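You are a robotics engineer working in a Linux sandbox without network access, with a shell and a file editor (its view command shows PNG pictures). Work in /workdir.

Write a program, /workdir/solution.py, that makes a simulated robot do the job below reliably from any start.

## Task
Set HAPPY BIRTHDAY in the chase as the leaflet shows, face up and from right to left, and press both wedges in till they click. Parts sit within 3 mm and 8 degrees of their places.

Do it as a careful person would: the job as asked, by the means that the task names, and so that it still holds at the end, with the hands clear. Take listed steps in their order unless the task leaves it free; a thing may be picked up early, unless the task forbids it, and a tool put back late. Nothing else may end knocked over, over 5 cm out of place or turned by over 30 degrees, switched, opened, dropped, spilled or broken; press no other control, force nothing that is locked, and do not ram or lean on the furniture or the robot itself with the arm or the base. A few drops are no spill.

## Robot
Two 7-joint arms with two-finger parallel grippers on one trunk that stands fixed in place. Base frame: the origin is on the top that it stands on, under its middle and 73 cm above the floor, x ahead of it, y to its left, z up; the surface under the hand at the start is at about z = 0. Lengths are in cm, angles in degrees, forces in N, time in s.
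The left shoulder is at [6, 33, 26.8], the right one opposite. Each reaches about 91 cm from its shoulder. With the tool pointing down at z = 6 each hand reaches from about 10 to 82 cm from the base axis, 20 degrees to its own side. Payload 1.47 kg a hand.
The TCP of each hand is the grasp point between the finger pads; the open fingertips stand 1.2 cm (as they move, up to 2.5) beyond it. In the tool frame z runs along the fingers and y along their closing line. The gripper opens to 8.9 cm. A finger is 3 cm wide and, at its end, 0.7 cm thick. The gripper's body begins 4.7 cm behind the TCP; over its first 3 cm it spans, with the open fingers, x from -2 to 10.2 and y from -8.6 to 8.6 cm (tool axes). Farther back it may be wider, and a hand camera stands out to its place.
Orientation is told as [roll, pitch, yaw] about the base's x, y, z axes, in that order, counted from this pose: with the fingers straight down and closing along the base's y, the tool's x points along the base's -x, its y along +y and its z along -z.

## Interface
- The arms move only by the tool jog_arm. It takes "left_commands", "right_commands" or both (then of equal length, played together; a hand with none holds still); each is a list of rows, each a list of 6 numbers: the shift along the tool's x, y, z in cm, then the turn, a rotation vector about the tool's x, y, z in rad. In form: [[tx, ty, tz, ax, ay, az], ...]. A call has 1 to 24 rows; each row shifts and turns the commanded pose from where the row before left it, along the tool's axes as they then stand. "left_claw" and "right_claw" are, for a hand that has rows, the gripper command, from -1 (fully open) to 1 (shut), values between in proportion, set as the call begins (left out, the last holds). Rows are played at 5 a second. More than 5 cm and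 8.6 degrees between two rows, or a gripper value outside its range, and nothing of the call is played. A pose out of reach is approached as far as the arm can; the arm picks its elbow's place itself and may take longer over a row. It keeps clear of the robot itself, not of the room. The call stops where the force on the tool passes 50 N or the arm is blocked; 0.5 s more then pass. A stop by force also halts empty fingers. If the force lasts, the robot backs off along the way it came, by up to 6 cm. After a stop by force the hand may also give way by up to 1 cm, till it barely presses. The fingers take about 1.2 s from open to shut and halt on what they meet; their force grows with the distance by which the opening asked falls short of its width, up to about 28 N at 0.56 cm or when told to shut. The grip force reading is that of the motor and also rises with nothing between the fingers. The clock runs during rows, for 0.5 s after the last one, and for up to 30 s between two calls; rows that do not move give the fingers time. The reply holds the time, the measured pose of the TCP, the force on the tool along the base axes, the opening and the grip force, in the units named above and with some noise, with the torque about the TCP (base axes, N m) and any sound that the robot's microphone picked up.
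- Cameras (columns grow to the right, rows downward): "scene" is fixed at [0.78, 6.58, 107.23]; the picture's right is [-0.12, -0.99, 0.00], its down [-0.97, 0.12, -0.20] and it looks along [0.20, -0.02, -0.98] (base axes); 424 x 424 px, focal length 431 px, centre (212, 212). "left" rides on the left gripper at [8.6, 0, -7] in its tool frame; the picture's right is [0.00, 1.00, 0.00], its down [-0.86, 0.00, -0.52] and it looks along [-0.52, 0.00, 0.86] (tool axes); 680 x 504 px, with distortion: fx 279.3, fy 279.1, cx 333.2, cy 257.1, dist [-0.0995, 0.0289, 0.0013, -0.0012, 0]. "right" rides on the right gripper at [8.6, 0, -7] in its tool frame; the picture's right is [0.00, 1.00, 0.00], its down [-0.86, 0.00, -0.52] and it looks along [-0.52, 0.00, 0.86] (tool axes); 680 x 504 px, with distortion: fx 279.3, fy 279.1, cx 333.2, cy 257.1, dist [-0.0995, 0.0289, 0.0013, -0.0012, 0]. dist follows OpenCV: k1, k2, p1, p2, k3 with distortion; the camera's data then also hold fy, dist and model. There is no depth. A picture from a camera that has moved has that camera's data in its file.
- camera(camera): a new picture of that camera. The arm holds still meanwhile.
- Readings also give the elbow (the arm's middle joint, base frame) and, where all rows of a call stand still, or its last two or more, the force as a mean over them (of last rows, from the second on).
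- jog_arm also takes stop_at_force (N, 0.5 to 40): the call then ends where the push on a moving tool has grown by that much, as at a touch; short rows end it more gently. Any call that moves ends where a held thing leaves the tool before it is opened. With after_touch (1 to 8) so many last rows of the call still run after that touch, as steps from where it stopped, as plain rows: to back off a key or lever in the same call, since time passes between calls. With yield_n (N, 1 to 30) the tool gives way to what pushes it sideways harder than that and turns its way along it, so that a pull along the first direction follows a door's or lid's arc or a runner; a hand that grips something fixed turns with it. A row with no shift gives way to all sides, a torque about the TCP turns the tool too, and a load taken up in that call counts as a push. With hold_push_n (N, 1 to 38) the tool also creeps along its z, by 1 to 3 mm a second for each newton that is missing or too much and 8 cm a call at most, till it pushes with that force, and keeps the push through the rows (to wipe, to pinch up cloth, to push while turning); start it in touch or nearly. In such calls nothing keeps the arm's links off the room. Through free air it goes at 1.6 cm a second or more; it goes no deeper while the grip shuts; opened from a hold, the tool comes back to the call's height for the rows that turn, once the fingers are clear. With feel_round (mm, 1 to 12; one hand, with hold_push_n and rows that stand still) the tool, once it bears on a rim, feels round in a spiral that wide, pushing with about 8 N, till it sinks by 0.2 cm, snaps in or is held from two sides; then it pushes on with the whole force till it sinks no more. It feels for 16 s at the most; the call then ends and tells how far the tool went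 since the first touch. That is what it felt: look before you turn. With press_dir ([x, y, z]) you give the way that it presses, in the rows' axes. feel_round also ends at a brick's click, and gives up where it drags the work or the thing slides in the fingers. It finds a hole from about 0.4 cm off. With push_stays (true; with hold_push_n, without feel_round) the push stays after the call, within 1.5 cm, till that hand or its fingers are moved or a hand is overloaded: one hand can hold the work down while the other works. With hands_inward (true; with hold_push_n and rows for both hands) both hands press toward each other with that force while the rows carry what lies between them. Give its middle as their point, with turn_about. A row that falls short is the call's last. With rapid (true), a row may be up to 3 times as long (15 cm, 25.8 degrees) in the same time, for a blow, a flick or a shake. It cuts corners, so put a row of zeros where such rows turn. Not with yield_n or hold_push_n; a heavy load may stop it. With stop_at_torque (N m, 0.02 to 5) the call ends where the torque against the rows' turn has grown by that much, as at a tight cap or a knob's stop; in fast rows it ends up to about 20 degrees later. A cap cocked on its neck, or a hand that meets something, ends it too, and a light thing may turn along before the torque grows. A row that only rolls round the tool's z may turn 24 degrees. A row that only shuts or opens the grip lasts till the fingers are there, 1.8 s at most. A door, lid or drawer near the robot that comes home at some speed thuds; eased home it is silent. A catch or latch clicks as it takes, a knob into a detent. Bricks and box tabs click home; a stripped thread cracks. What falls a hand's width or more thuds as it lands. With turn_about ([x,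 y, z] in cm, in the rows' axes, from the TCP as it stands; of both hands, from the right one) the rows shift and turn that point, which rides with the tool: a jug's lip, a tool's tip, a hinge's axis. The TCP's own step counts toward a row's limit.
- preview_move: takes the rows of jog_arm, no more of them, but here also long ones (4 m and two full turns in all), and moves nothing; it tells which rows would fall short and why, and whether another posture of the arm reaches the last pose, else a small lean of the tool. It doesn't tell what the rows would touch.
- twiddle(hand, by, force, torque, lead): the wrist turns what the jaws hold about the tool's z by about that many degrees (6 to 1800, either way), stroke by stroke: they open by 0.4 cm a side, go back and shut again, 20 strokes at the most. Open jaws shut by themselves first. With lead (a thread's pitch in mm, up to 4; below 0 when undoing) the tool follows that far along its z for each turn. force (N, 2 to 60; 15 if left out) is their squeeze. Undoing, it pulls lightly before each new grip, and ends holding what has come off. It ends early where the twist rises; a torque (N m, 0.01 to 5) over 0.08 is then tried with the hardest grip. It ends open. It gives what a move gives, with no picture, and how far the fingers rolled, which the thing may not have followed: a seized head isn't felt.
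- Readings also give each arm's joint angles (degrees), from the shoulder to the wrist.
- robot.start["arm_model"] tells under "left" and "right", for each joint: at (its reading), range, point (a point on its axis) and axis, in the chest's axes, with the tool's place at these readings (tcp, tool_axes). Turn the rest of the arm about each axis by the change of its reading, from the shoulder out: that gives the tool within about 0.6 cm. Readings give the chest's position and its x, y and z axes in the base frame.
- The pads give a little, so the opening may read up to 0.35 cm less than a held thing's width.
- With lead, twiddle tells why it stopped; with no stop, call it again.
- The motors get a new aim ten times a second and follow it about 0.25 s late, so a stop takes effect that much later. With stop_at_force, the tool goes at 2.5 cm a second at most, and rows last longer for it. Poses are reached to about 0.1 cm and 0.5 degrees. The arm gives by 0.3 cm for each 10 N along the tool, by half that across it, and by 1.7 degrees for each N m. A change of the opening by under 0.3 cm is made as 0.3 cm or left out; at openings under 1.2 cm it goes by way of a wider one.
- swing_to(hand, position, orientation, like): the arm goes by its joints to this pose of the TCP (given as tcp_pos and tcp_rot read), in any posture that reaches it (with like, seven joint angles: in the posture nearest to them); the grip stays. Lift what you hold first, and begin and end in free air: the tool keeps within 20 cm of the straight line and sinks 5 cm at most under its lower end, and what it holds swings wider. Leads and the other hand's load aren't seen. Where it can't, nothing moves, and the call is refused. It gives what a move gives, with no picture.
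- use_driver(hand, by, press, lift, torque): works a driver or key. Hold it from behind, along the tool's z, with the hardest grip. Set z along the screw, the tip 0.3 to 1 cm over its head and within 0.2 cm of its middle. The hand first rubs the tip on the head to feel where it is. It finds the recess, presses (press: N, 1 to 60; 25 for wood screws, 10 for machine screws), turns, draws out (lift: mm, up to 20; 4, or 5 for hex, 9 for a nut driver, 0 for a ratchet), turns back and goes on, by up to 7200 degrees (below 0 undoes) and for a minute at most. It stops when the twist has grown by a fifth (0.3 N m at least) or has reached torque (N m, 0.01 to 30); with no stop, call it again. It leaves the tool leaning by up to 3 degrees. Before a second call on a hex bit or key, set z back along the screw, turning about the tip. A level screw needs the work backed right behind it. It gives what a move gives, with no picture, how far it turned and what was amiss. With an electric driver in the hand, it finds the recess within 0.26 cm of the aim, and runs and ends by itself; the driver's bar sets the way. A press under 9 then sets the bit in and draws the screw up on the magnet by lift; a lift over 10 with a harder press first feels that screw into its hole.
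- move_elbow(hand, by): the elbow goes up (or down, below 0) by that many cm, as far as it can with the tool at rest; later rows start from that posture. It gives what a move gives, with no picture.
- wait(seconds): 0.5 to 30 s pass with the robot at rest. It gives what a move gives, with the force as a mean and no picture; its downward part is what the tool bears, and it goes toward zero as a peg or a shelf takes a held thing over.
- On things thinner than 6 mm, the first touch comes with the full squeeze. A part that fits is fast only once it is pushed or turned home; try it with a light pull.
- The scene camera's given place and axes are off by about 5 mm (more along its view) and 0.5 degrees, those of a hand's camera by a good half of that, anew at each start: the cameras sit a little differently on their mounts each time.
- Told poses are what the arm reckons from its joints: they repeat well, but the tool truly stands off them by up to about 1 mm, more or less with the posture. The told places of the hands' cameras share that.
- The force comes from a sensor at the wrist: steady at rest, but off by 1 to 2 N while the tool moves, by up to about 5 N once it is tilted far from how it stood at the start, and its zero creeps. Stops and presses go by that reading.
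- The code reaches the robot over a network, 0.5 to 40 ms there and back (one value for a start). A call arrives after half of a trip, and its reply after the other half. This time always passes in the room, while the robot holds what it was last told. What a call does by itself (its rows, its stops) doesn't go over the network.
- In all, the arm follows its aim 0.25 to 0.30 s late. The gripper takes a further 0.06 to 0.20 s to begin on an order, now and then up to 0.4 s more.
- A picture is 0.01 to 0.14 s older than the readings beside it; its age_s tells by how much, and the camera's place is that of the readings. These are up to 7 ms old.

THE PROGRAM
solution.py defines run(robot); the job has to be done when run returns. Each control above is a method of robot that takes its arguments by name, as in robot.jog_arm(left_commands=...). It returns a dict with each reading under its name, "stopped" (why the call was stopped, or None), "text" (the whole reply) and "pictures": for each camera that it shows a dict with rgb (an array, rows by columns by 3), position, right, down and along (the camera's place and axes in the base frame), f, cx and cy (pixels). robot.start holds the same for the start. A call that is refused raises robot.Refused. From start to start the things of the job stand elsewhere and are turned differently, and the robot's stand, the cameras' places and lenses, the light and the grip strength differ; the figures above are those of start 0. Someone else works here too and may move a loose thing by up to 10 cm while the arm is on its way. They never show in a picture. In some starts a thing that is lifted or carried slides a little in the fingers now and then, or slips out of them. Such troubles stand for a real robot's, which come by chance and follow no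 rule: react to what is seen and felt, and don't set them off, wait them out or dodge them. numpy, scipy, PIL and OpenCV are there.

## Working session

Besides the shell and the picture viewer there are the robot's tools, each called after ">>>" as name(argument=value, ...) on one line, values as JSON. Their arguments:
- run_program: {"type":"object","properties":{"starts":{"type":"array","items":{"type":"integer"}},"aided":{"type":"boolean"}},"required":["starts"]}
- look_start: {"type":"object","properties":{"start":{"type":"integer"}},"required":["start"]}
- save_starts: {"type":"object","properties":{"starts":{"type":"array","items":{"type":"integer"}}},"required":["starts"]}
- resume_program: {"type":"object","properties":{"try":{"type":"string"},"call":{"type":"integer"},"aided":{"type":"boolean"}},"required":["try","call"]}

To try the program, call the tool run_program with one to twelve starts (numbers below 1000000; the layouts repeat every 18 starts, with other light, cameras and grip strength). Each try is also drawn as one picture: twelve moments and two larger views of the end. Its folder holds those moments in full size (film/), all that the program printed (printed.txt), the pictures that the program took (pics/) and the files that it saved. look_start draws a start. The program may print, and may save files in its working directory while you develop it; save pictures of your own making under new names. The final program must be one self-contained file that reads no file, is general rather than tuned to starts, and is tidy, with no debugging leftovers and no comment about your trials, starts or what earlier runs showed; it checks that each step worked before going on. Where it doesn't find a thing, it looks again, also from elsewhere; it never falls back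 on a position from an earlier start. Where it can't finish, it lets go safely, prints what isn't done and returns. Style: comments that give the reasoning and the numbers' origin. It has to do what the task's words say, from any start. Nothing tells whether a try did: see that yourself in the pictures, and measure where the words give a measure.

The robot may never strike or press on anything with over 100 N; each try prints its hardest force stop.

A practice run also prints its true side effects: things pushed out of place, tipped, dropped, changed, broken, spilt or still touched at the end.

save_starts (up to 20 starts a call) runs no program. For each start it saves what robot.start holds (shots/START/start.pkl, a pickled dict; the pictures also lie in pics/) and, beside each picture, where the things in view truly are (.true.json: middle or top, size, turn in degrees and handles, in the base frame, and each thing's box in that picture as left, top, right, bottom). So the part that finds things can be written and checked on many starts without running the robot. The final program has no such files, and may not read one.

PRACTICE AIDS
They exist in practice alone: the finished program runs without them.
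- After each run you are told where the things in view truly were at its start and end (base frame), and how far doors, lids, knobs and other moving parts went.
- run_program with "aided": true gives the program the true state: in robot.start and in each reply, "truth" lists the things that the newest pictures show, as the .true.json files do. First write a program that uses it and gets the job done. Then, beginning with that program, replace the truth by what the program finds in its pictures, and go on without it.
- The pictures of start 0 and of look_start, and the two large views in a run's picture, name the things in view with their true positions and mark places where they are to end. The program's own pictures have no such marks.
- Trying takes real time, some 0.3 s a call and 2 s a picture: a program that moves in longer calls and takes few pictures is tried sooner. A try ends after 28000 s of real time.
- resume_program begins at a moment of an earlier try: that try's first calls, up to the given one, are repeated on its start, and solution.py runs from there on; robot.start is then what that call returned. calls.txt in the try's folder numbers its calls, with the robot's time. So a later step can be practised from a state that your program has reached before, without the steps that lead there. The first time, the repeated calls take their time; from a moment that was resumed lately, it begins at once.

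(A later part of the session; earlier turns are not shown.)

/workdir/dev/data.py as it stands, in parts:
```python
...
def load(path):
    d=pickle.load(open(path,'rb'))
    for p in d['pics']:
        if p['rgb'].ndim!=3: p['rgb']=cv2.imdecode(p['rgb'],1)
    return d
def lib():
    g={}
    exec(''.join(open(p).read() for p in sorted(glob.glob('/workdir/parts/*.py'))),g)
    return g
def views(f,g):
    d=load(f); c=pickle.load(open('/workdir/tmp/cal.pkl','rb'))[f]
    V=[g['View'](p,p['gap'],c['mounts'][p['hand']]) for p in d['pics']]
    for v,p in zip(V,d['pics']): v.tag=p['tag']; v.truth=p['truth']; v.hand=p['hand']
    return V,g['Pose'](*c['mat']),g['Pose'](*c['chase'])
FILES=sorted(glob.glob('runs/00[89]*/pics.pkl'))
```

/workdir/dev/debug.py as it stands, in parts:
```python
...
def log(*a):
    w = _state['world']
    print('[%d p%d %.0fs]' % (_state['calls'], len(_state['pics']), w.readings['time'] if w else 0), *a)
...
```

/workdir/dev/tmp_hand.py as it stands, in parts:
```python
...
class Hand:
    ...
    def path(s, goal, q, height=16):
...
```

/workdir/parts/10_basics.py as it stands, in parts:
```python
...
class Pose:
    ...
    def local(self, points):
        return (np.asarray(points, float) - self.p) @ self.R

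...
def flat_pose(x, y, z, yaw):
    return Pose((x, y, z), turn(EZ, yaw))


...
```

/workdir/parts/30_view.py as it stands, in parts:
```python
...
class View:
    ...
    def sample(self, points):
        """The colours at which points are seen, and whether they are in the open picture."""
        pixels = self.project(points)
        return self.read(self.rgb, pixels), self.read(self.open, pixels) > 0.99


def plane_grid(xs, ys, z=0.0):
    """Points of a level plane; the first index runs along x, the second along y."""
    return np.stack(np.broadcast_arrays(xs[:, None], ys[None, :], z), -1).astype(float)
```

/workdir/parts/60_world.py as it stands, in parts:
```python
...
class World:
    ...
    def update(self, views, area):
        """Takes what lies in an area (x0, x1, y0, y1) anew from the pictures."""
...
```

```bash
cd /workdir && cat parts/60_world.py parts/70_plan.py
```

```text
# ---------------------------------------------------------------- what is known of the table

SURE = 0.62         # signs that are read rightly score 0.65 to 0.9, chance fits up to 0.6
OUTLINED = 0.36     # likewise for shapes that have only their outline to go by


def directions(azimuths, tilts):
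    return [turn(EZ, azimuth) @ turn(EY, tilt) @ EZ for azimuth in azimuths for tilt in tilts]


class World:
    def __init__(self, robot):
        self.robot, self.readings = robot, robot.start
        self.hands = [Hand(self, "left"), Hand(self, "right")]
        self.hands[0].other, self.hands[1].other = self.hands[::-1]
        self.mat = self.chase = None
        self.loose = []         # Things that lie about
        self.set = []           # Things in the chase, posed in its frame
        self.doubts = []        # points where something lies that wasn't made out

    def note(self, reply):
        self.readings = reply

    def chase_boxes(self):
        if self.chase is None:
            return []
        return SHAPES["chase"].boxes(self.chase) + [part.moved(self.chase).box for part in self.set]

    def obstacles(self, but=None):
        loose = [thing.box for thing in self.loose if thing is not but]
        doubts = [Box(Pose(point), (1.4, 1.4, 1.4)) for point in self.doubts]
        return MAST + furniture(self.mat) + self.chase_boxes() + loose + doubts

    def screens(self, but=None):
        """What can hide a loose part from the cameras."""
        return furniture(self.mat)[1:] + MAST + self.chase_boxes() + [t.box for t in self.loose if t is not but]

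    # ---- looking

    def look_at(self, target, ways, distances, hands=None, size=2.5):
        """A picture of the target from one of the directions and distances, the first ones preferred."""
        wishes = [(target + distance * way, i / len(ways) + j / 2)
                  for i, way in enumerate(ways) for j, distance in enumerate(distances)]
        wishes = [wish for wish in wishes
                  if not any(box.hides(target, wish[0]) for box in furniture(self.mat) + MAST)]
        poses, costs = [], []
        for yaw, lean in itertools.product(range(0, 360, 30), (-25, -10, 10, 30, 50)):
            R = tool_axes(yaw, lean)
            for eye, cost in wishes:
                x, y, z = (target - eye) @ R @ CAMERA.R
                # The picture spans 1.2 to each side and 0.9 up; from 0.1 down the fingers are in it.
                if abs(x) + size < 0.9 * z and -0.8 * z < y - size and y + size < 0.2 * z:
                    poses.append(Pose(eye - R @ CAMERA.p, R))
                    costs.append(cost + np.hypot(x, y) / z)
        order = np.argsort(costs)[:240]
        poses, costs, boxes = [poses[i] for i in order], np.array(costs)[order], self.obstacles()
        choices = []
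        for hand in hands or self.hands:
            def judge(some, q):
                room = hand.room_for([poses[i] for i in some], q, [hand.gap] * len(q), boxes)
                return np.where(np.min(room, 0) > 1.5, 0, np.inf)
            q, cost = hand.postures(poses, (0, 35, -35), judge)
            cost += costs + abs(q - hand.joints).max(1) / 250 + 0.5 * (not hand.other.parked)
            choices += [(cost[i], hand, q[i], poses[i]) for i in np.argsort(cost)[:2] if np.isfinite(cost[i])]
        for _, hand, q, pose in sorted(choices, key=lambda choice: choice[0]):
            try:
                hand.travel(q, pose)
                return hand.look()
            except Trouble as trouble:
                print(f"Looking from elsewhere: {trouble}")
        return None

    def overview(self):
        for hand in self.hands:
            hand.park()
        return [hand.look() for hand in self.hands]

    def get_bearings(self):
        """Finds the mat and the chase, calibrates both cameras on the chase, and lists the parts."""
        views = [View(self.robot.start["pictures"][hand.name], hand.gap, hand.mount) for hand in self.hands]
        anywhere = Pose((35, 0, 0)), 35, range(-30, 31, 2)          # all that the arms can reach
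        self.mat = find_mat(views, *anywhere)
        views = self.overview()
        self.mat = find_mat(views, *anywhere)
        self.seek_chase(views)
        for hand in self.hands:
            hand.grip(0)                                            # shut fingers hide the least
            views += self.calibrate(hand)
        self.mat = find_mat(views, self.mat, 2, np.arange(-2, 2.1, 0.4))
        self.survey(views)

    def seek_chase(self, views):
        pose, score = find_chase(views, self.mat.shifted((MAT_TOP + FLOOR) * EZ), 45, range(0, 360, 5))
        if score < 0.45:
            raise Trouble("the chase is nowhere to be seen")
        self.chase = find_chase(views, pose, 1, np.arange(-4, 4.1))[0]

    def calibrate(self, hand):
        views = []
        for first in (0, 45):
            for azimuth in range(first, 360, 90):
                ways = directions([azimuth + by for by in (0, 20, -20)], (28, 15))
                views.append(self.look_at(self.chase.p, ways, (21, 26), [hand], size=7))
            views = [view for view in views if view]
            chase = calibrate(views, self.chase, hand.mount)
            if chase:
                self.chase = chase
                return views
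            self.seek_chase(self.overview())
        raise Trouble(f"the {hand.name} camera could not be calibrated")

    def survey(self, views=(), shift=(0, 0)):
        """Pictures of the whole mat and of the table between it and the robot."""
        targets = [self.mat((5 + shift[0], y + shift[1], 0)) for y in (-27, 27)]
        targets += [np.array([14 + shift[0], y + shift[1], 0.0]) for y in (-42, -17, 17, 42)]
        views = list(views)
        for target in sorted(targets, key=lambda target: target[1]):
            views.append(self.look_at(target, directions((0, 60, -60), (5, 20, 35)), (27, 33), size=8))
        views = [view for view in views if view]
        x, y = self.mat.p[:2]
        # Things are moved by 10 cm at most, so they stay about that near to the mat.
        self.update(views, (-3, x + MAT_HALF[0] + 3, y - MAT_HALF[1] - 16, y + MAT_HALF[1] + 16))

    def views_of(self, views, corners, but=None):
        """Those of the views that show these points freely, the sharpest first."""
        screens, middle = self.screens(but), corners.mean(0)
        views = [view for view in views if view.shows(corners).mean() > 0.7
                 and not any(box.hides(middle, view.camera.p) and box.distance(middle) > 0 for box in screens)]
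        return sorted(views, key=lambda view: np.linalg.norm(view.camera.p - middle) ** 2 / view.camera.p[2])

    def update(self, views, area):
        """Takes what lies in an area (x0, x1, y0, y1) anew from the pictures."""
        def inside(point):
            return area[0] < point[0] < area[1] and area[2] < point[1] < area[3]

        points = []
        for thing in list(self.loose):
            seeing = self.views_of(views, thing.box.corners(), thing)
            if seeing and inside(thing.centre) and not self.confirm(thing, seeing[:2]):
                self.loose.remove(thing)
                points.append(thing.centre)
        self.doubts = [point for point in self.doubts
                       if not (inside(point) and self.views_of(views, point + box_corners(-np.ones(3), np.ones(3))))]
        if not any(thing.kind == "bar" for thing in self.loose + self.set) and not any(h.held for h in self.hands):
            bar = find_bar(views, self.mat.shifted(MAT_TOP * EZ), 45, range(0, 180, 4), self.mat, self.screens())
            self.loose += [bar] * bool(bar.score > OUTLINED)
        for point in points:
            self.recognise(views, point)
        known = [box.corners(0.5) for box in furniture(self.mat)[1:] + MAST + self.chase_boxes()]
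        known += [thing.box.corners(0.6) for thing in self.loose] + [column(0, 0, 7, 5, 9)]
        known += [column(*hand.chain.shoulder[:2], 7.3, 6, 27) for hand in self.hands]
        for strength, point in find_spots(views, self.mat, area, known):
            point = point + EZ * (ground(self.mat, point) + 1.1 - point[2])
            if strength > 0.2 and all(thing.box.distance(point) > 0.8 for thing in self.loose):
                if not self.recognise(views, point) and strength > 0.28:
                    self.doubts.append(point)

    def confirm(self, thing, views):
        """Whether a thing is still there; its pose is then brought up to date."""
        screens = self.screens(thing)
        if thing.kind == "bar":
            again = find_bar(views, thing.pose, 1, range(-3, 4), self.mat, screens)
        elif thing.kind in SIGNS and thing.pose.R[2, 2] > 0.99:
            again = read_upright(views, thing.centre, self.mat, screens)
        else:
            again = Thing(thing.kind, *settled(thing.kind, thing.pose, views, self.mat, screens))
        if again.kind != thing.kind or np.linalg.norm(again.centre - thing.centre) > 1.2:
            return False
        if again.score < (SURE if thing.kind in SIGNS and thing.pose.R[2, 2] > 0.99 else OUTLINED):
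            return False
        # A symmetric part keeps the way round that it was first given.
        thing.pose = max((again.pose @ same for same in symmetries(thing.kind)),
                         key=lambda pose: np.trace(pose.R.T @ thing.pose.R))
        thing.score = again.score
        return True

    def recognise(self, views, point):
        """Adds the upright block or the wedge that lies about a point, if there is one."""
        views = self.views_of(views, point + box_corners((-1.5, -1.5, -1), (1.5, 1.5, 1)))[:2]
        if not views:
            return None
        block = read_upright(views, point, self.mat, self.screens())
        if block.score > SURE + 0.08 * (block.kind == "I") and block.pose.R[2, 2] > 0.99:
            return self.add(block)
        wedge = read_wedge(views, point, self.mat, self.screens())
        return self.add(wedge) if wedge.score > OUTLINED else None

    def add(self, thing):
        """Two things can't share a place; the better seen one is kept."""
        rivals = [other for other in self.loose if other.box.distance(thing.centre) < 0.4]
        if any(rival.score > thing.score for rival in rivals):
            return None
        self.loose = [other for other in self.loose if other not in rivals] + [thing]
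        self.doubts = [point for point in self.doubts if thing.box.distance(point) > 1.2]
        return thing

    def examine(self, point, first=0.0):
        """Looks at a place from all sides, for a part that doesn't lie flat and face up."""
        views = [self.look_at(point, directions([first + azimuth + by for by in (0, 20, -20)], (55, 42, 28)), (17, 22))
                 for azimuth in range(0, 360, 90)]
        views = [view for view in views if view]
        self.loose = [thing for thing in self.loose if np.linalg.norm((thing.centre - point)[:2]) > 1.2]
        self.doubts = [other for other in self.doubts if np.linalg.norm(other - point) > 1.2]
        if not views:
            return None
        screens = self.screens()
        wedge = read_wedge(views, point, self.mat, screens)
        plain = find_outline(views, point, list(PLAIN), self.mat, screens)
        block = read_sides(views, plain.box, self.mat, screens)
        for thing, needed in ((block, SURE + 0.08 * (block.kind == "I")), (wedge, OUTLINED), (plain, OUTLINED)):
            if thing.score > needed:
                return self.add(thing)
        return None


# ---------------------------------------------------------------- choosing how to take a part

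HOVER = 5.0         # the hand travels and looks this far above a grasp


class Grasp:
    """The tool's pose in a part's frame, from its closing line, its way in and its fingertips' middle."""

    def __init__(self, closing, approach, tip, width, cost=0.0, spare=1.3):
        self.tool = Pose(tip - approach * fingertip(width), np.c_[np.cross(closing, approach), closing, approach])
        self.width, self.opening, self.cost = width, round(width + spare, 2), cost


def lifted(pose, height):
    """Raised as steeply as the open fingers can slide along a part."""
    return pose.shifted(height * unit(EZ - pose.R[:, 1] * pose.R[2, 1]))


@functools.cache
def setting_grasps(kind):
    """Grasps that leave the fingers clear when the part stands in its place.

    They close across the row, so the pads square the part to its channel, which is only
    0.1 cm wider than a block.
    """
    if kind == "bar":
        options = [(-EZ, (x, 0, 0.35), abs(x) / 3) for x in (0, 2.5, -2.5, 5, -5)]
    elif kind == "wedge":
        # It lies flat and has to stand, so the hand leans one way to take it and the other to
        # set it. One corner of the fingertips clears the mat by 0.2 cm, and their edge the bar's
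        # end, 1.5 cm outside the wedge's middle.
        options = []
        for lean in (32, 40, 50):
            c, s = np.cos(np.radians(lean)), np.sin(np.radians(lean))
            corner = np.array([0.5, 0, BAR_HIGH + 0.1 + 2.0 * s / c])
            options.append((np.array([s, 0, -c]), corner - 1.5 * np.array([c, 0, s]), (lean - 32) / 10))
    else:
        # The fingertips end just above the bar. They are wider than a block, and must not
        # stand out on its right, where it goes against its neighbour.
        options = [(-EZ, (WIDTH[kind] / 2 - 1.6, 0, BAR_HIGH + 0.06), 0.0)]
    width = 2 * SHAPES[kind].high[1]
    return [Grasp(side * EY, approach, np.array(tip), width, cost + tight, spare)
            for approach, tip, cost in options for side in (1, -1) for spare, tight in ((1.3, 0), (0.6, 1.5))]


@functools.cache
def shifting_grasps(kind):
    """Grasps for taking a part elsewhere or tipping it over: across any axis, from any way."""
    shape, grasps = SHAPES[kind], []
    middle, half = (shape.low + shape.high) / 2, (shape.high - shape.low) / 2
    for axis, angle in itertools.product(np.eye(3)[half < 3], (0, 20, 35, 45, 55, 70)):
        for quarter in range(0, 360, 90):
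            approach = turn(axis, angle + quarter) @ np.roll(axis, 1)
            edge, below = np.cross(axis, approach), abs(approach) > 0.5
            # As deep as leaves the fingertips' corners 0.25 cm above any face that it may lie on.
            deepest = min(0.4, *((half - 0.25 - 1.55 * abs(edge))[below] / abs(approach[below])))
            for less, spare in ((0, 1.3), (0.5, 0.7)):
                if half @ abs(approach) + deepest - less > 0.65:
                    grasps += [Grasp(side * axis, approach, middle + (deepest - less) * approach,
                                     2 * half @ axis, 3 * less, spare) for side in (1, -1)]
    return grasps


def reach(hand, tools, grasps, boxes, snug=False):
    """Joint angles above each tool pose and the cost of working there, infinite where the hand
    can't. With snug, the fingers' room has been seen to by the choice of grasp."""
    tilt = np.degrees(np.arccos([np.clip(-tool.R[2, 2], -1, 1) for tool in tools]))
    some = [i for i, tool in enumerate(tools) if tilt[i] < 62 and abs(tool.R[2, 1]) < 0.6]
    above, cost = np.zeros((len(tools), 7)), np.full(len(tools), np.inf)
    if not some:
        return above, cost

    def judge(chosen, q):
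        poses, gaps = zip(*((tools[some[i]], grasps[some[i]].opening) for i in chosen))
        over = [lifted(pose, HOVER) for pose in poses]
        q_over, margin = hand.chain.inverse(over, seed=q)
        fingers, rest = np.minimum(hand.room_for(poses, q, gaps, boxes), hand.room_for(over, q_over, gaps, boxes))
        fingers = np.maximum(fingers, 1.0 if snug else -9)
        price = np.maximum(0, 1.5 - rest) + 2 * np.maximum(0, 0.5 - fingers)
        return np.where((margin > 2) & (fingers > 0.12) & (rest > 0), price, np.inf)

    q, cost[some] = hand.postures([tools[i] for i in some], judge=judge)
    above[some] = hand.chain.inverse([lifted(tools[i], HOVER) for i in some], seed=q)[0]
    return above, cost + tilt / 60


@dataclasses.dataclass
class Move:
    """One carry of a part from start to goal, with the arm's postures above both."""
    cost: float
    hand: Hand
    grasp: Grasp
    start: Pose
    goal: Pose
    q_start: np.ndarray
    q_goal: np.ndarray
    final: bool


def tips_needed(kind, R):
    """How often a part that lies so must be tipped over before it can go into the chase."""
    if kind == "wedge":
        return int(abs(R[2, 0]) < 0.7)
    return 0 if R[2, 2] > 0.7 else 1 if R[2, 2] > -0.7 else 2


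class Planner:
    """Finds the next carry of a part on its way to a goal, by way of free places on the mat."""

    def __init__(self, world, thing, goal, barred=()):
        self.world, self.thing, self.goal, self.barred = world, thing, goal, barred
        self.boxes, self.memory = world.obstacles(but=thing), {}

    def reach(self, hand, pose, grasps, snug=False):
        key = (hand, pose.p.tobytes(), pose.R.tobytes(), id(grasps))
        if key not in self.memory:
            tools = [pose @ grasp.tool for grasp in grasps]
            q, cost = reach(hand, tools, grasps, self.boxes, snug)
            for who, bad in self.barred:
                offs = np.array([bad.offset_to(tool) for tool in tools])
                cost[(who is hand) & (abs(offs[:, :3]).max(1) < 1) & (abs(offs[:, 3:]).max(1) < 7)] = np.inf
            self.memory[key] = q, cost
        return self.memory[key]

    def carries(self, start, goal, grasps, final=False):
        for hand in self.world.hands:
            q0, first = self.reach(hand, start, grasps)
            if np.isfinite(first).any():
                q1, last = self.reach(hand, goal, grasps, final)
                cost = first + last + [grasp.cost for grasp in grasps] + 0.3 * (not hand.other.parked)
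                i = cost.argmin()
                if np.isfinite(cost[i]):
                    yield Move(cost[i], hand, grasps[i], start, goal, q0[i], q1[i], final)

    def direct(self, start):
        """The best carry straight into the chase. Of a symmetric part, any way round will do."""
        moves = [move for same in symmetries(self.thing.kind)
                 for move in self.carries(start @ same, self.goal, setting_grasps(self.thing.kind), True)]
        return min(moves, key=lambda move: move.cost, default=None)

    def free_places(self):
        """Places on the mat well apart, roomy and near to where both arms work at ease."""
        mat = self.world.mat
        points = mat(plane_grid(np.arange(-12, 11, 1.5), np.arange(-33, 34, 1.5), MAT_TOP + 1)).reshape(-1, 3)
        room = np.min([box.distance(points) for box in self.boxes[:2] + self.boxes[3:]], 0)
        needed = np.linalg.norm(self.thing.box.half[:2]) + 1.5
        merit = np.where(room > needed, np.minimum(room, needed + 4) - np.linalg.norm(points - (36, 0, 2), axis=1) / 6, -np.inf)
        for _ in range(4):
            if np.isfinite(merit.max()):
                point = points[merit.argmax()]
                merit[np.linalg.norm(points - point, axis=1) < 12] = -np.inf
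                yield point

    def stops(self, point, most_tips):
        """Poses in which the part may be put down at a point."""
        shape = self.thing.shape
        for rest, yaw in itertools.product(RESTS, range(0, 360, 45)):
            R = turn(EZ, yaw) @ rest
            # A wedge on its tip or the bar on its end would topple.
            steady = self.thing.kind not in ("wedge", "bar") or abs(R[2, 0 if self.thing.kind == "wedge" else 2]) > 0.9
            if steady and tips_needed(self.thing.kind, R) <= most_tips:
                pose = Pose(point - R @ (shape.low + shape.high) / 2, R)
                yield pose.shifted(EZ * (MAT_TOP - pose(shape.corners)[:, 2].min()))

    def within(self, start, carries, places):
        """The first of the best so many carries that lead from a pose to the goal."""
        if carries == 1:
            return self.direct(start)
        best = None
        for stop in (stop for point in places for stop in self.stops(point, carries - 2)):
            turned = np.degrees(np.arccos(np.clip(start.R[2] @ stop.R[2], -1, 1)))
            if turned < 115:
                move = min(self.carries(start, stop, shifting_grasps(self.thing.kind)), key=lambda m: m.cost, default=None)
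                after = move and (best is None or move.cost < best.cost) and self.within(stop, carries - 1, places)
                if after and (best is None or move.cost + after.cost < best.cost):
                    move.cost += after.cost
                    best = move
        return best

    def next_move(self):
        pose = self.thing.pose
        # What leans is first set down flat, for the pads don't level it.
        if abs(pose.R[2]).max() > 0.99 and tips_needed(self.thing.kind, pose.R) == 0:
            move = self.direct(pose)
            if move:
                return move
        for carries in (2, 3, 4):
            for point in self.free_places():
                move = self.within(pose, carries, [point])
                if move:
                    return move
        return None

    def aside(self, tipped=False):
        """A carry to a free place, where the part can be seen and taken from all sides."""
        pose = self.thing.pose
        for point in self.free_places():
            moves = [move for stop in self.stops(point, 2) if (abs(pose.R[2] @ stop.R[2]) < 0.7) == tipped
                     for move in self.carries(pose, stop, shifting_grasps(self.thing.kind))]
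            if moves:
                return min(moves, key=lambda move: move.cost)
        return None


def places():
    """The parts in the leaflet's order, posed in the chase's frame."""
    parts, wedges = [Thing("bar", Pose())], []
    for side, signs in ((1, ("star", *"HAPPY", "star")), (-1, "BIRTHDAY")):
        right, y = BED[0], side * (BED[1] + 0.8) / 2            # midway between the bar and the rim
        for sign in signs:
            parts.append(Thing(sign, Pose((right - WIDTH[sign] / 2, y, 0))))
            right -= WIDTH[sign]
        wedges.append(Thing("wedge", Pose(((right - BED[0]) / 2, y, 0))))
    return parts + wedges
```

```bash
cd /workdir && cat parts/80_job.py dev/debug.py dev/data.py dev/sheet.py dev/t_plan.py dev/build.py; ls runs; ls runs/010_start0
```

```text
# ---------------------------------------------------------------- the job

class Job:
    def __init__(self, robot):
        self.world = World(robot)
        self.barred = []        # (hand, tool pose) that the robot itself would not go to

    # ---- taking a part

    def pick(self, thing, move):
        """Takes the part as planned. Gives False where it is not as the plan supposed."""
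        world, hand, grasp = self.world, move.hand, move.grasp
        thing.pose = move.start
        hand.travel(move.q_start, lifted(thing.pose @ grasp.tool, HOVER))
        hand.grip(max(grasp.opening, 4.5))
        x, y = thing.centre[:2]
        world.update([hand.look()], (x - 7, x + 7, y - 7, y + 7))
        off = move.start.offset_to(thing.pose)
        log("pick", thing.kind, hand.name, thing in world.loose, round(thing.score, 2), off, thing.centre)
        if thing not in world.loose or np.linalg.norm(off[:3]) > 1.0 or np.linalg.norm(off[3:]) > 8:
            return False
        tool = thing.pose @ grasp.tool
        fingers, rest = hand.room_for([tool], move.q_start[None], [grasp.opening], world.obstacles(but=thing))
        if fingers[0] < 0.05 or not hand.can_follow(tool):
            self.barred.append((hand, tool))
            return False
        hand.arrive(lifted(tool, 2.6), gap=grasp.opening)
        if hand.move(tool, step=0.4, stop_at_force=5):
            hand.move(lifted(tool, HOVER))
            raise Trouble("the fingers met something on their way down")
        hand.grip(0)
        world.loose.remove(thing)
        hand.held = thing.moved(tool.inverse())
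        log("  gripped", hand.gap, hand.reading("grip_force"), tool.offset_to(hand.pose), hand.force)
        hand.move(lifted(tool, HOVER), step=1.5)
        log("  lifted", hand.gap)
        return True

    def see_held(self, hand, view):
        held = hand.held
        pose, support = fit(held.shape, view.tool @ held.pose, [view], (0.3, 0.05, 0.3, 0.1, 4, 0.1),
                            reach=5, axes=view.tool.R)
        again = view.tool.inverse() @ pose
        log("  held", round(support, 2), held.pose.offset_to(again))
        held.pose = again

    def see_chase(self, hand, view):
        world = self.world
        screens = [part.moved(world.chase).box for part in world.set] + [hand.held.moved(view.tool).box]
        pose, support = fit(SHAPES["chase"], world.chase, [view], (0.3, 0.3, 0.1, 0.15, 0.15, 0.5), screens, reach=4)
        log("  chase", round(support, 2), world.chase.offset_to(pose))
        world.chase = pose

    # ---- setting it

    def set_in(self, place, move):
        world, hand = self.world, move.hand
        hand.travel(move.q_goal, lifted(move.goal @ move.grasp.tool, HOVER))
        view = hand.look()
        self.see_held(hand, view)
        self.see_chase(hand, view)
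        tool = world.chase @ place.pose @ hand.held.pose.inverse()
        right = world.chase.R[:, 0]
        early = tool.shifted(-0.3 * right * (place.kind in SIGNS))
        hand.arrive(lifted(early, 2.6))
        log("  over", world.chase.R.T @ (hand.pose.p - hand.aim.p), hand.aim.offset_to(hand.pose)[3:], hand.force)
        stopped = hand.move(lifted(early, 1.6), early, step=0.2, stop_at_force=4)
        log("  down", stopped, world.chase.R.T @ (hand.pose.p - early.p), early.offset_to(hand.pose)[3:], hand.force)
        if not stopped and place.kind in SIGNS:
            stopped = hand.move(tool.shifted(0.03 * right), step=0.12, stop_at_force=4)
            log("  slid", stopped, world.chase.R.T @ (hand.pose.p - tool.p), world.chase.R.T @ hand.force)
        hand.grip(move.grasp.width + 0.55)
        hand.held = None
        world.set.append(place)
        hand.move(lifted(hand.aim, HOVER), step=1.5)
        if place.kind == "wedge":
            self.press(hand, place)

    def press(self, hand, place):
        world = self.world
        head = (world.chase @ place.pose)((0, 0, 3.4))
        tools = [Pose(head + fingertip(0) * EZ, tool_axes(bearing(world.chase.R[:, 0]) + yaw)) for yaw in (90, -90, 0, 180)]
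        q, cost = hand.postures([lifted(tool, HOVER) for tool in tools])
        i = (cost + abs(q - hand.joints).max(1) / 200).argmin()
        hand.grip(0)
        hand.travel(q[i], lifted(tools[i], HOVER))
        hand.look()
        hand.move(lifted(tools[i], 2.5))
        hand.move(lifted(tools[i], -0.1), step=0.2, stop_at_force=2)
        for k in range(16):
            log("  press", hand.pose.p - tools[i].p, hand.force, {k: v for k, v in world.readings.items() if "sound" in k or k == "stopped"})
            if hand.force[2] > 38:
                break
            hand.move(lifted(hand.aim, -0.15))
        log(world.readings["text"])
        hand.move(lifted(tools[i], HOVER))
        hand.look()

    def put_down(self, move):
        hand = move.hand
        tool = move.goal @ move.grasp.tool
        hand.travel(move.q_goal, lifted(tool, HOVER))
        self.see_held(hand, hand.look())
        tool = move.goal @ hand.held.pose.inverse()
        hand.arrive(lifted(tool, 1.0))
        hand.move(lifted(tool, -0.05), step=0.2, stop_at_force=3)
        hand.grip(move.grasp.opening)
        self.world.loose.append(Thing(hand.held.kind, move.goal))
        hand.held = None
        hand.move(lifted(tool, HOVER), step=1.5)

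    def fill(self, place):
        world = self.world
        for _ in range(6):
            things = [thing for thing in world.loose if thing.kind == place.kind]
            if not things:
                raise Trouble(f"no {place.kind}")
            thing = things[0]
            move = Planner(world, thing, world.chase @ place.pose, self.barred).next_move()
            if self.pick(thing, move):
                if move.final:
                    return self.set_in(place, move)
                self.put_down(move)

    def work(self):
        self.world.get_bearings()
        log([(t.kind, round(t.score, 2)) for t in self.world.loose], self.world.doubts, [h.mount for h in self.world.hands], self.world.chase.p)
        for place in places():
            self.fill(place)
        for hand in self.world.hands:
            hand.park()


def run(robot):
    Job(robot).work()
import pickle, traceback
np.set_printoptions(precision=2, suppress=True, linewidth=200)
_state = dict(world=None, pics=[], calls=0)
def log(*a):
    w = _state['world']
    print('[%d p%d %.0fs]' % (_state['calls'], len(_state['pics']), w.readings['time'] if w else 0), *a)
class _Robot:
    def __init__(s, r): s.r = r; s.start = r.start; s.Refused = r.Refused
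    def __getattr__(s, k):
        f = getattr(s.r, k)
        def g(**kw):
            _state['calls'] += 1
            rep = f(**kw)
            if k == 'camera':
                p = dict(rep['pictures'][kw['camera']]); p['rgb'] = cv2.imencode('.png', p['rgb'])[1]
                w = _state['world']; h = [h for h in w.hands if h.name == kw['camera']][0]
                pk = lambda T: (T.p, T.R) if T is not None else None
                p.update(hand=h.name, gap=h.gap + 0.25*bool(h.held), mount=h.mount.copy(), truth=rep.get('truth'), chase=pk(w.chase), mat=pk(w.mat),
                         held=h.held and (h.held.kind, pk(h.held.pose)), set=[(t.kind, pk(t.pose)) for t in w.set], loose=[(t.kind, pk(t.pose)) for t in w.loose], doubts=list(w.doubts))
                _state['pics'].append(p)
            elif rep.get('stopped') or rep.get('sound') or rep.get('sounds'): log('   !', k, rep.get('stopped'), rep.get('sound'), rep.get('sounds'))
            return rep
        return g
_init = World.__init__
def _world_init(self, robot):
    _state['world'] = self; _init(self, robot)
World.__init__ = _world_init
_run = run
def run(robot):
    _state.update(pics=[], calls=0)
    try: _run(_Robot(robot))
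    except Exception: print(traceback.format_exc())
    log('end')
    pickle.dump(dict(pics=_state['pics']), open('pics.pkl', 'wb'))
import pickle, glob, numpy as np, cv2
def load(path):
    d=pickle.load(open(path,'rb'))
    for p in d['pics']:
        if p['rgb'].ndim!=3: p['rgb']=cv2.imdecode(p['rgb'],1)
    return d
def lib():
    g={}
    exec(''.join(open(p).read() for p in sorted(glob.glob('/workdir/parts/*.py'))),g)
    return g
def views(f,g):
    d=load(f); c=pickle.load(open('/workdir/tmp/cal.pkl','rb'))[f]
    V=[g['View'](p,p['gap'],c['mounts'][p['hand']]) for p in d['pics']]
    for v,p in zip(V,d['pics']): v.tag=p['tag']; v.truth=p['truth']; v.hand=p['hand']
    return V,g['Pose'](*c['mat']),g['Pose'](*c['chase'])
FILES=sorted(glob.glob('runs/00[89]*/pics.pkl'))
import sys; sys.path.insert(0,'/workdir/dev')
from data import *
def sheet(ims, cols, path='/workdir/tmp/a.png', bgr=False):
    h=max(i.shape[0] for i in ims); w=max(i.shape[1] for i in ims)
    rows=-(-len(ims)//cols); S=np.zeros((rows*h,cols*w,3),np.uint8)
    for k,i in enumerate(ims):
        i=np.clip(i,0,255).astype(np.uint8)
        if i.ndim==2: i=np.dstack([i]*3)
        S[k//cols*h:k//cols*h+i.shape[0],k%cols*w:k%cols*w+i.shape[1]]=i
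    cv2.imwrite(path,S if bgr else S[:,:,::-1])
if __name__=='__main__':
    d=load(sys.argv[1]); sheet([d['pics'][int(i)]['rgb'] for i in sys.argv[2:]],2)
def crop(v,things,centre=None,half=50,zoom=3,text='',colors=((0,255,0),(255,0,255),(0,255,255))):
    c=v.project(np.asarray(centre if centre is not None else things[0].centre,float)); x0,y0=int(c[0])-half,int(c[1])-half
    im=cv2.warpAffine(np.clip(v.rgb,0,255).astype(np.uint8),np.float32([[zoom,0,-x0*zoom],[0,zoom,-y0*zoom]]),(2*half*zoom,)*2,flags=cv2.INTER_CUBIC)
    for k,t in enumerate(things):
        P=v.project(t.pose(t.shape.points[t.shape.visible(t.pose,v)]))
        for p in P: cv2.circle(im,(int(round((p[0]-x0)*zoom)),int(round((p[1]-y0)*zoom))),1,colors[k%3],-1)
    cv2.putText(im,text,(2,12),0,.45,(255,255,255),3); cv2.putText(im,text,(2,12),0,.45,(0,0,0),1)
    return im
import sys,time,json; sys.path.insert(0,'/workdir/dev')
from data import *
G=lib(); globals().update(G)
np.set_printoptions(precision=1,suppress=True,linewidth=200)
def sname(t): return t['name'].split()[1].upper() if 'letter' in t['name'] else {'spacing':'bar','locking':'wedge'}.get(t['name'].split()[0],t['name'].split()[0])
class Fake: pass
for n in map(int,sys.argv[1:]):
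    r=Fake(); r.start=pickle.load(open(f'shots/{n}/start.pkl','rb')); w=World(r)
    views=[View(r.start['pictures'][h.name],h.gap,h.mount) for h in w.hands]; w.mat=find_mat(views,Pose((35,0,0)),35,[0])
    T={}
    for f in glob.glob(f'shots/{n}/pics/*.true.json'):
        d=json.load(open(f)); d=d if isinstance(d,list) else d.get('things',d)
        for t in d: T[(t['name'],tuple(t['centre']))]=t
    for t in T.values():
        k=sname(t); c=np.array(t['centre'])
        if k=='type': w.chase=flat_pose(c[0],c[1],2,t['yaw']); continue
        R=turn(EZ,t['yaw'])@(RESTS[1] if t['tilt']>60 else np.eye(3)); S=SHAPES[k]; p=Pose(c-R@(S.low+S.high)/2,R)
        p=p.shifted(EZ*(t['foot_top_z'][0]-p(S.corners)[:,2].min())); w.loose.append(Thing(k,p))
    r.start=dict(r.start)
    for h in w.hands: r.start[h.name+'_joint angles']=h.waiting
    w.readings=r.start
    out=[]; t00=time.time()
    for slot in places():
        c=[t for t in w.loose if t.kind==slot.kind]
        if not c:
            if slot.kind!='wedge': w.set.append(slot); continue
            c=[Thing('wedge',Pose(w.mat((3,14,1.6)),RESTS[1]))]; w.loose+=c
        t=c[0]; s=slot.kind[0] if slot.kind!='bar' else 'bar'; at=t.centre
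        for k in range(5):
            t0=time.time(); m=Planner(w,t,w.chase@slot.pose).next_move(); dt=time.time()-t0
            if not m: s+=' FAIL%s(%.0fs)'%(at[:2],dt); break
            s+=':%s%.1f'%(m.hand.name[0],m.cost)+('(%.0fs)'%dt if dt>2 else '')
            if m.final: break
            t.pose=m.goal
        out.append(s); w.loose.remove(t); w.set.append(slot)
    print(n,w.chase.p[:2],'%.0fs'%(time.time()-t00),' '.join(out),flush=True)
import sys,glob
parts=sorted(glob.glob('/workdir/parts/*.py'))
extra=sys.argv[1:]
open('/workdir/solution.py','w').write(''.join(open(p).read() for p in parts)+''.join('\n\n'+open(p).read() for p in extra))
002_start1
003_start0
004_start0
005_start0
006_start18
007_start0
008_start13
008_start2
009_start10
009_start12
009_start14
009_start17
009_start3
009_start4
009_start5
009_start6
009_start7
009_start8
009_start9
010_start0
calls.txt
film
film.png
pics
pics.pkl
printed.txt
solution.py
```

View /workdir/start0/pics/000_scene.png

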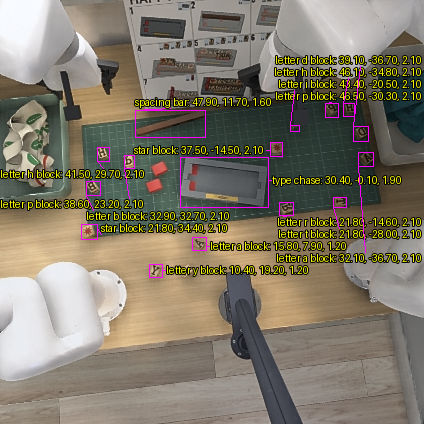

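```bash
cd /workdir && cat runs/010_start0/printed.txt | head -30; python3 dev/sheet.py runs/010_start0/pics.pkl 0 1 12 13
```

```text
[32 p14 48s] [('bar', np.float64(0.37)), ('wedge', np.float64(0.78)), ('wedge', np.float64(0.72)), ('star', np.float64(0.81)), ('A', np.float64(0.79)), ('P', np.float64(0.67)), ('P', np.float64(0.69)), ('B', np.float64(0.75)), ('R', np.float64(0.73)), ('T', np.float64(0.78)), ('Y', np.float64(0.79)), ('I', np.float64(0.78)), ('star', np.float64(0.85)), ('A', np.float64(0.84)), ('Y', np.float64(0.78))] [array([48. , 14.8,  2. ]), array([ 46.6, -35. ,   2. ]), array([ 39.4, -36.8,   2. ]), array([42., 30.,  2.]), array([ 8.4, -0.6,  1.1])] [array([-0.06,  0.19, -0.19, -0.12, -0.25,  0.2 ]), array([ 0.12, -0.13, -0.1 ,  0.15,  0.07, -0.02])] [30.45 -0.08  2.  ]
[35 p15 60s] pick bar left False 0.37 [0. 0. 0. 0. 0. 0.] [50.47 -9.41  1.6 ]
Traceback (most recent call last):
  File "solution.py", line 1688, in run
    try: _run(_Robot(robot))
         ~~~~^^^^^^^^^^^^^^^
  File "solution.py", line 1655, in run
    Job(robot).work()
    ~~~~~~~~~~~~~~~^^
  File "solution.py", line 1649, in work
    self.fill(place)
    ~~~~~~~~~^^^^^^^
  File "solution.py", line 1640, in fill
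    if self.pick(thing, move):
       ~~~~~~~~~^^^^^^^^^^^^^
  File "solution.py", line 1532, in pick
    world, hand, grasp = self.world, move.hand, move.grasp
                                     ^^^^^^^^^
AttributeError: 'NoneType' object has no attribute 'hand'

[35 p15 60s] end
```

View /workdir/tmp/a.png

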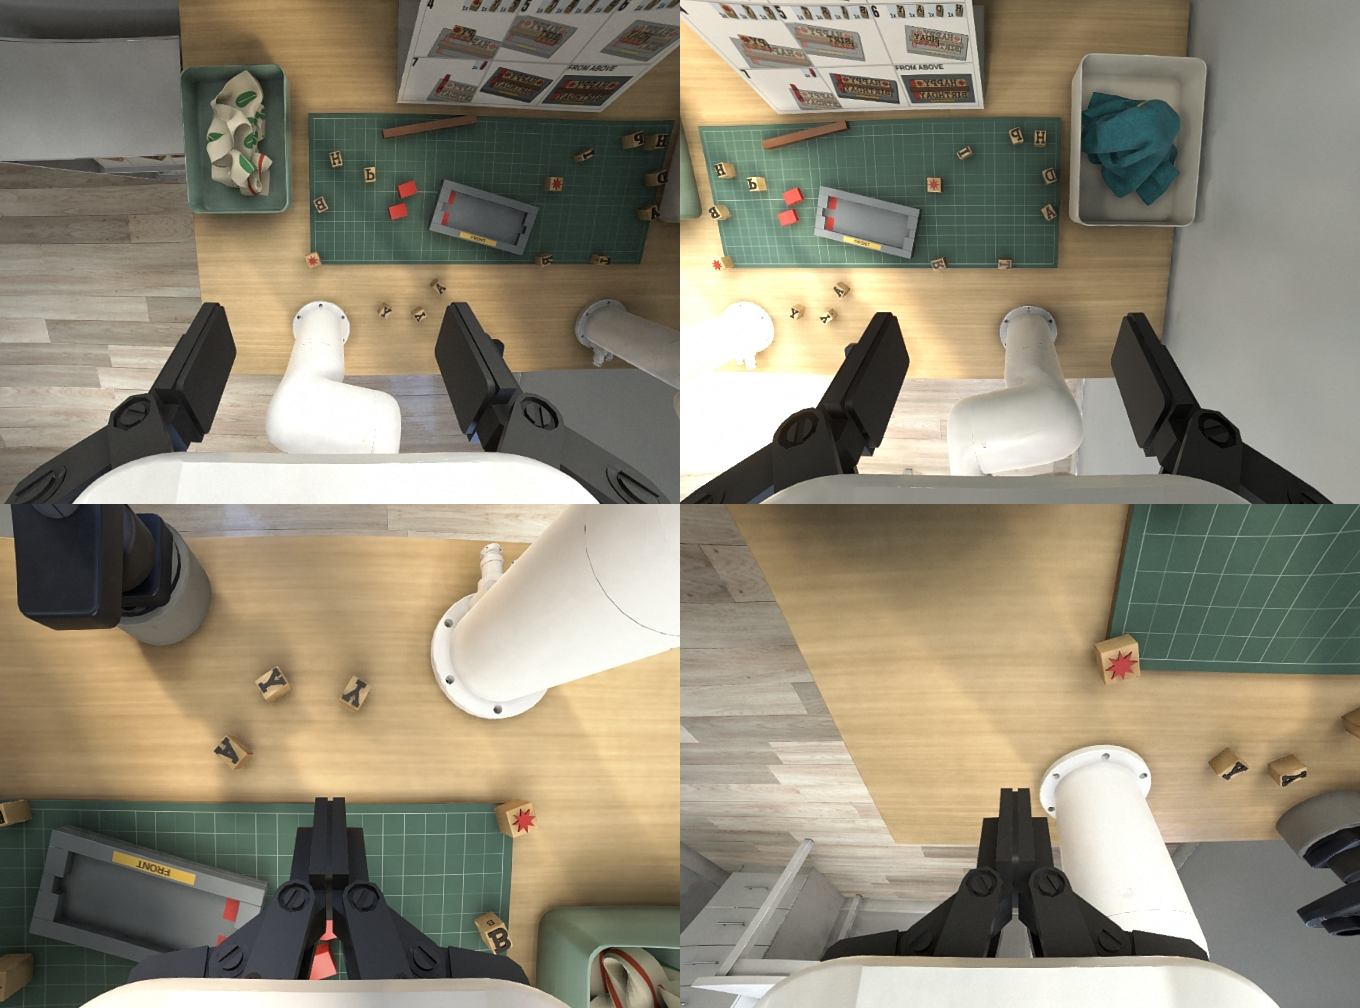

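```bash
cd /workdir && cat > dev/t_barcol.py <<'E'
import sys; sys.path.insert(0,'/workdir/dev')
from data import *
G=lib(); globals().update(G)
np.set_printoptions(precision=2,suppress=True,linewidth=200)
for f in FILES:
    V,mat,chase=views(f,G)
    for v in [v for v in V if v.tag=='over'][:2]:
        b=[t for t in v.truth if 'bar' in t['name']]
        if not b: continue
        b=b[0]; P=flat_pose(*b['centre'],b['yaw'])
        def med(p):
            rgb,s=v.sample(p); return np.median(np.log(rgb[s]+8),0) if s.any() else np.zeros(3)
        m=med(mat(plane_grid(np.arange(-14,14),np.arange(-35,35),.9)))
        bar=med(P(plane_grid(np.arange(-8,8),np.array([-.2,0,.2]),.6)))
        tab=med(mat(plane_grid(np.arange(-22,-17),np.arange(-35,35),0)))
        strip=med(mat(plane_grid(np.array([15.6,16]),np.arange(-15,15),0)))
        F=lambda c:np.array([c[1]-c[0],c[1]-c[2],c.mean()])
        print(f[5:16],v.hand[0],mat.local(b['centre'])[:2],b['yaw'],'mat',F(m),'bar',F(bar-m),'tab',F(tab-m),'strip',F(strip-m))
E
python3 dev/t_barcol.py; python3 - <<'E'
import json,glob
for n in range(18):
    for f in glob.glob(f'/workdir/shots/{n}/pics/*scene*.true.json'):
        d=json.load(open(f)); d=d if isinstance(d,list) else d.get('things',d)
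        print(n,[(t['centre'],t['yaw'],t['tilt']) for t in d if 'bar' in t['name'] or 'chase' in t['name']])
E
```

```text
008_start13 l [ 8.2 -0.6] 60.0 mat [0.17 0.16 4.43] bar [-0.5   0.12 -0.06] tab [-0.35  0.16  0.64] strip [-0.08  0.05 -0.08]
008_start13 r [ 8.2 -0.6] 60.0 mat [0.18 0.15 4.51] bar [-0.52  0.17  0.04] tab [-0.35  0.15  0.6 ] strip [-0.37  0.16  0.05]
008_start2/ l [8.7 1.7] -63.0 mat [0.12 0.15 4.31] bar [-0.51  0.24 -0.11] tab [-0.31  0.19  0.67] strip [-0.32  0.2  -0.1 ]
008_start2/ r [8.7 1.7] -63.0 mat [0.14 0.17 4.62] bar [-0.47  0.1   0.06] tab [-0.33  0.15  0.67] strip [-0.34  0.16 -0.  ]
009_start10 l [ -4.5 -14.7] -8.0 mat [0.14 0.13 4.36] bar [-0.5   0.16 -0.11] tab [-0.32  0.17  0.59] strip [-0.33  0.18 -0.  ]
009_start10 r [ -4.5 -14.7] -8.0 mat [0.21 0.13 4.71] bar [-0.44  0.1   0.07] tab [-0.31  0.14  0.58] strip [-0.33  0.15  0.1 ]
009_start12 l [12.3 -7.8] -87.0 mat [0.21 0.09 4.38] bar [-0.52  0.19 -0.09] tab [-0.35  0.17  0.61] strip [-0.35  0.18  0.16]
009_start12 r [12.3 -7.8] -87.0 mat [0.2  0.09 4.54] bar [-0.48  0.13  0.01] tab [-0.34  0.14  0.62] strip [-0.34  0.17  0.11]
009_start14 l [10.7 19.2] -96.0 mat [0.08 0.18 4.52] bar [-0.46  0.14  0.15] tab [-0.31  0.19  0.55] strip [-0.31  0.18  0.1 ]
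009_start14 r [10.7 19.2] -96.0 mat [0.08 0.19 4.67] bar [-0.41  0.13  0.23] tab [-0.28  0.14  0.55] strip [-0.29  0.13  0.18]
009_start17 l [ 5.4 -0.1] -90.0 mat [0.13 0.07 4.42] bar [-0.43  0.12  0.03] tab [-0.29  0.19  0.62] strip [-0.31  0.18  0.  ]
009_start17 r [ 5.4 -0.1] -90.0 mat [0.12 0.1  4.79] bar [-0.45  0.14  0.04] tab [-0.25  0.14  0.6 ] strip [-0.31  0.17  0.07]
009_start3/ l [10.1 20.8] 76.0 mat [0.09 0.15 4.17] bar [-0.51  0.2   0.13] tab [-0.32  0.18  0.63] strip [-0.32  0.18 -0.11]
009_start3/ r [10.1 20.8] 76.0 mat [0.08 0.22 4.55] bar [-0.51  0.23  0.15] tab [-0.31  0.15  0.66] strip [-0.32  0.15 -0.03]
009_start4/ l [8.8 0.8] 89.0 mat [0.18 0.13 4.04] bar [-0.5   0.17 -0.  ] tab [-0.35  0.17  0.62] strip [-0.33  0.18 -0.04]
009_start4/ r [8.8 0.8] 89.0 mat [0.16 0.12 4.46] bar [-0.47  0.12  0.06] tab [-0.33  0.15  0.63] strip [-0.35  0.17 -0.03]
009_start5/ l [ 8.9 -0.8] 102.0 mat [0.15 0.13 4.2 ] bar [-0.5   0.2  -0.04] tab [-0.32  0.17  0.66] strip [-0.34  0.18  0.12]
009_start5/ r [ 8.9 -0.8] 102.0 mat [0.15 0.13 4.49] bar [-0.48  0.11  0.09] tab [-0.33  0.14  0.66] strip [-0.36  0.18  0.17]
009_start6/ l [11.6 19.2] -106.0 mat [0.18 0.13 4.48] bar [-0.51  0.12  0.13] tab [-0.34  0.13  0.59] strip [-0.37  0.17  0.13]
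009_start6/ r [11.6 19.2] -106.0 mat [0.16 0.16 4.63] bar [-0.48  0.13  0.1 ] tab [-0.3   0.08  0.54] strip [-0.33  0.14  0.08]
009_start7/ l [ 1.8 -8.3] 88.0 mat [0.19 0.12 4.4 ] bar [-0.52  0.19 -0.05] tab [-0.34  0.17  0.52] strip [-0.34  0.18  0.24]
009_start7/ r [ 1.8 -8.3] 88.0 mat [0.2  0.12 4.63] bar [-0.45  0.08  0.15] tab [-0.33  0.12  0.55] strip [-0.34  0.16  0.24]
009_start9/ l [11.1 12.5] -94.0 mat [ 0.22 -0.01  4.33] bar [-0.43  0.12  0.11] tab [-0.29  0.19  0.67] strip [-0.31  0.19 -0.09]
009_start9/ r [11.1 12.5] -94.0 mat [0.16 0.06 4.54] bar [-0.43  0.1   0.18] tab [-0.3   0.14  0.65] strip [-0.31  0.13 -0.04]
0 [([30.4, -0.1, 1.9], -104.0, 0), ([47.9, 11.7, 1.6], -80.0, 0)]
1 [([29.3, -10.2, 1.9], -81.0, 0), ([41.0, -12.0, 1.6], -90.0, 0)]
2 [([29.5, -12.0, 1.9], -90.0, 0), ([44.3, -10.2, 1.6], -63.0, 0)]
3 [([29.5, 3.0, 1.9], -90.0, 0), ([45.6, 23.7, 1.6], 76.0, 0)]
4 [([29.5, -2.0, 1.9], -90.0, 0), ([44.3, -1.3, 1.6], 89.0, 0)]
5 [([29.7, -14.5, 1.9], -90.0, 0), ([44.5, -12.8, 1.6], 102.0, 0)]
6 [([24.5, -17.0, 1.9], -90.0, 0), ([42.1, 2.2, 1.6], -106.0, 0)]
7 [([29.5, -12.0, 1.9], -90.0, 0), ([37.3, -20.3, 1.6], 88.0, 0)]
8 [([29.5, -12.0, 1.9], -90.0, 0), ([49.2, -1.9, 1.6], 88.0, 0)]
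9 [([29.5, -12.0, 1.9], -90.0, 0), ([46.7, 0.5, 1.6], -94.0, 0)]
10 [([29.5, -12.0, 1.9], -90.0, 0), ([31.0, -26.8, 1.6], -8.0, 0)]
11 [([32.0, -0.6, 1.9], 84.0, 0), ([41.0, -2.0, 1.6], -90.0, 0)]
12 [([29.5, -12.0, 1.9], -90.0, 0), ([47.8, -19.8, 1.6], -87.0, 0)]
13 [([29.5, -22.0, 1.9], -90.0, 0), ([43.8, -22.5, 1.6], 60.0, 0)]
14 [([29.5, -12.0, 1.9], -90.0, 0), ([46.2, 7.2, 1.6], -96.0, 0)]
15 [([29.5, 3.0, 1.9], -90.0, 0), ([41.6, -1.5, 1.6], -62.0, 0)]
16 [([24.5, 3.0, 1.9], -90.0, 0), ([36.0, 3.0, 1.6], -90.0, 0)]
17 [([29.8, 5.8, 1.9], 72.0, 0), ([41.0, 8.0, 1.6], -90.0, 0)]
```

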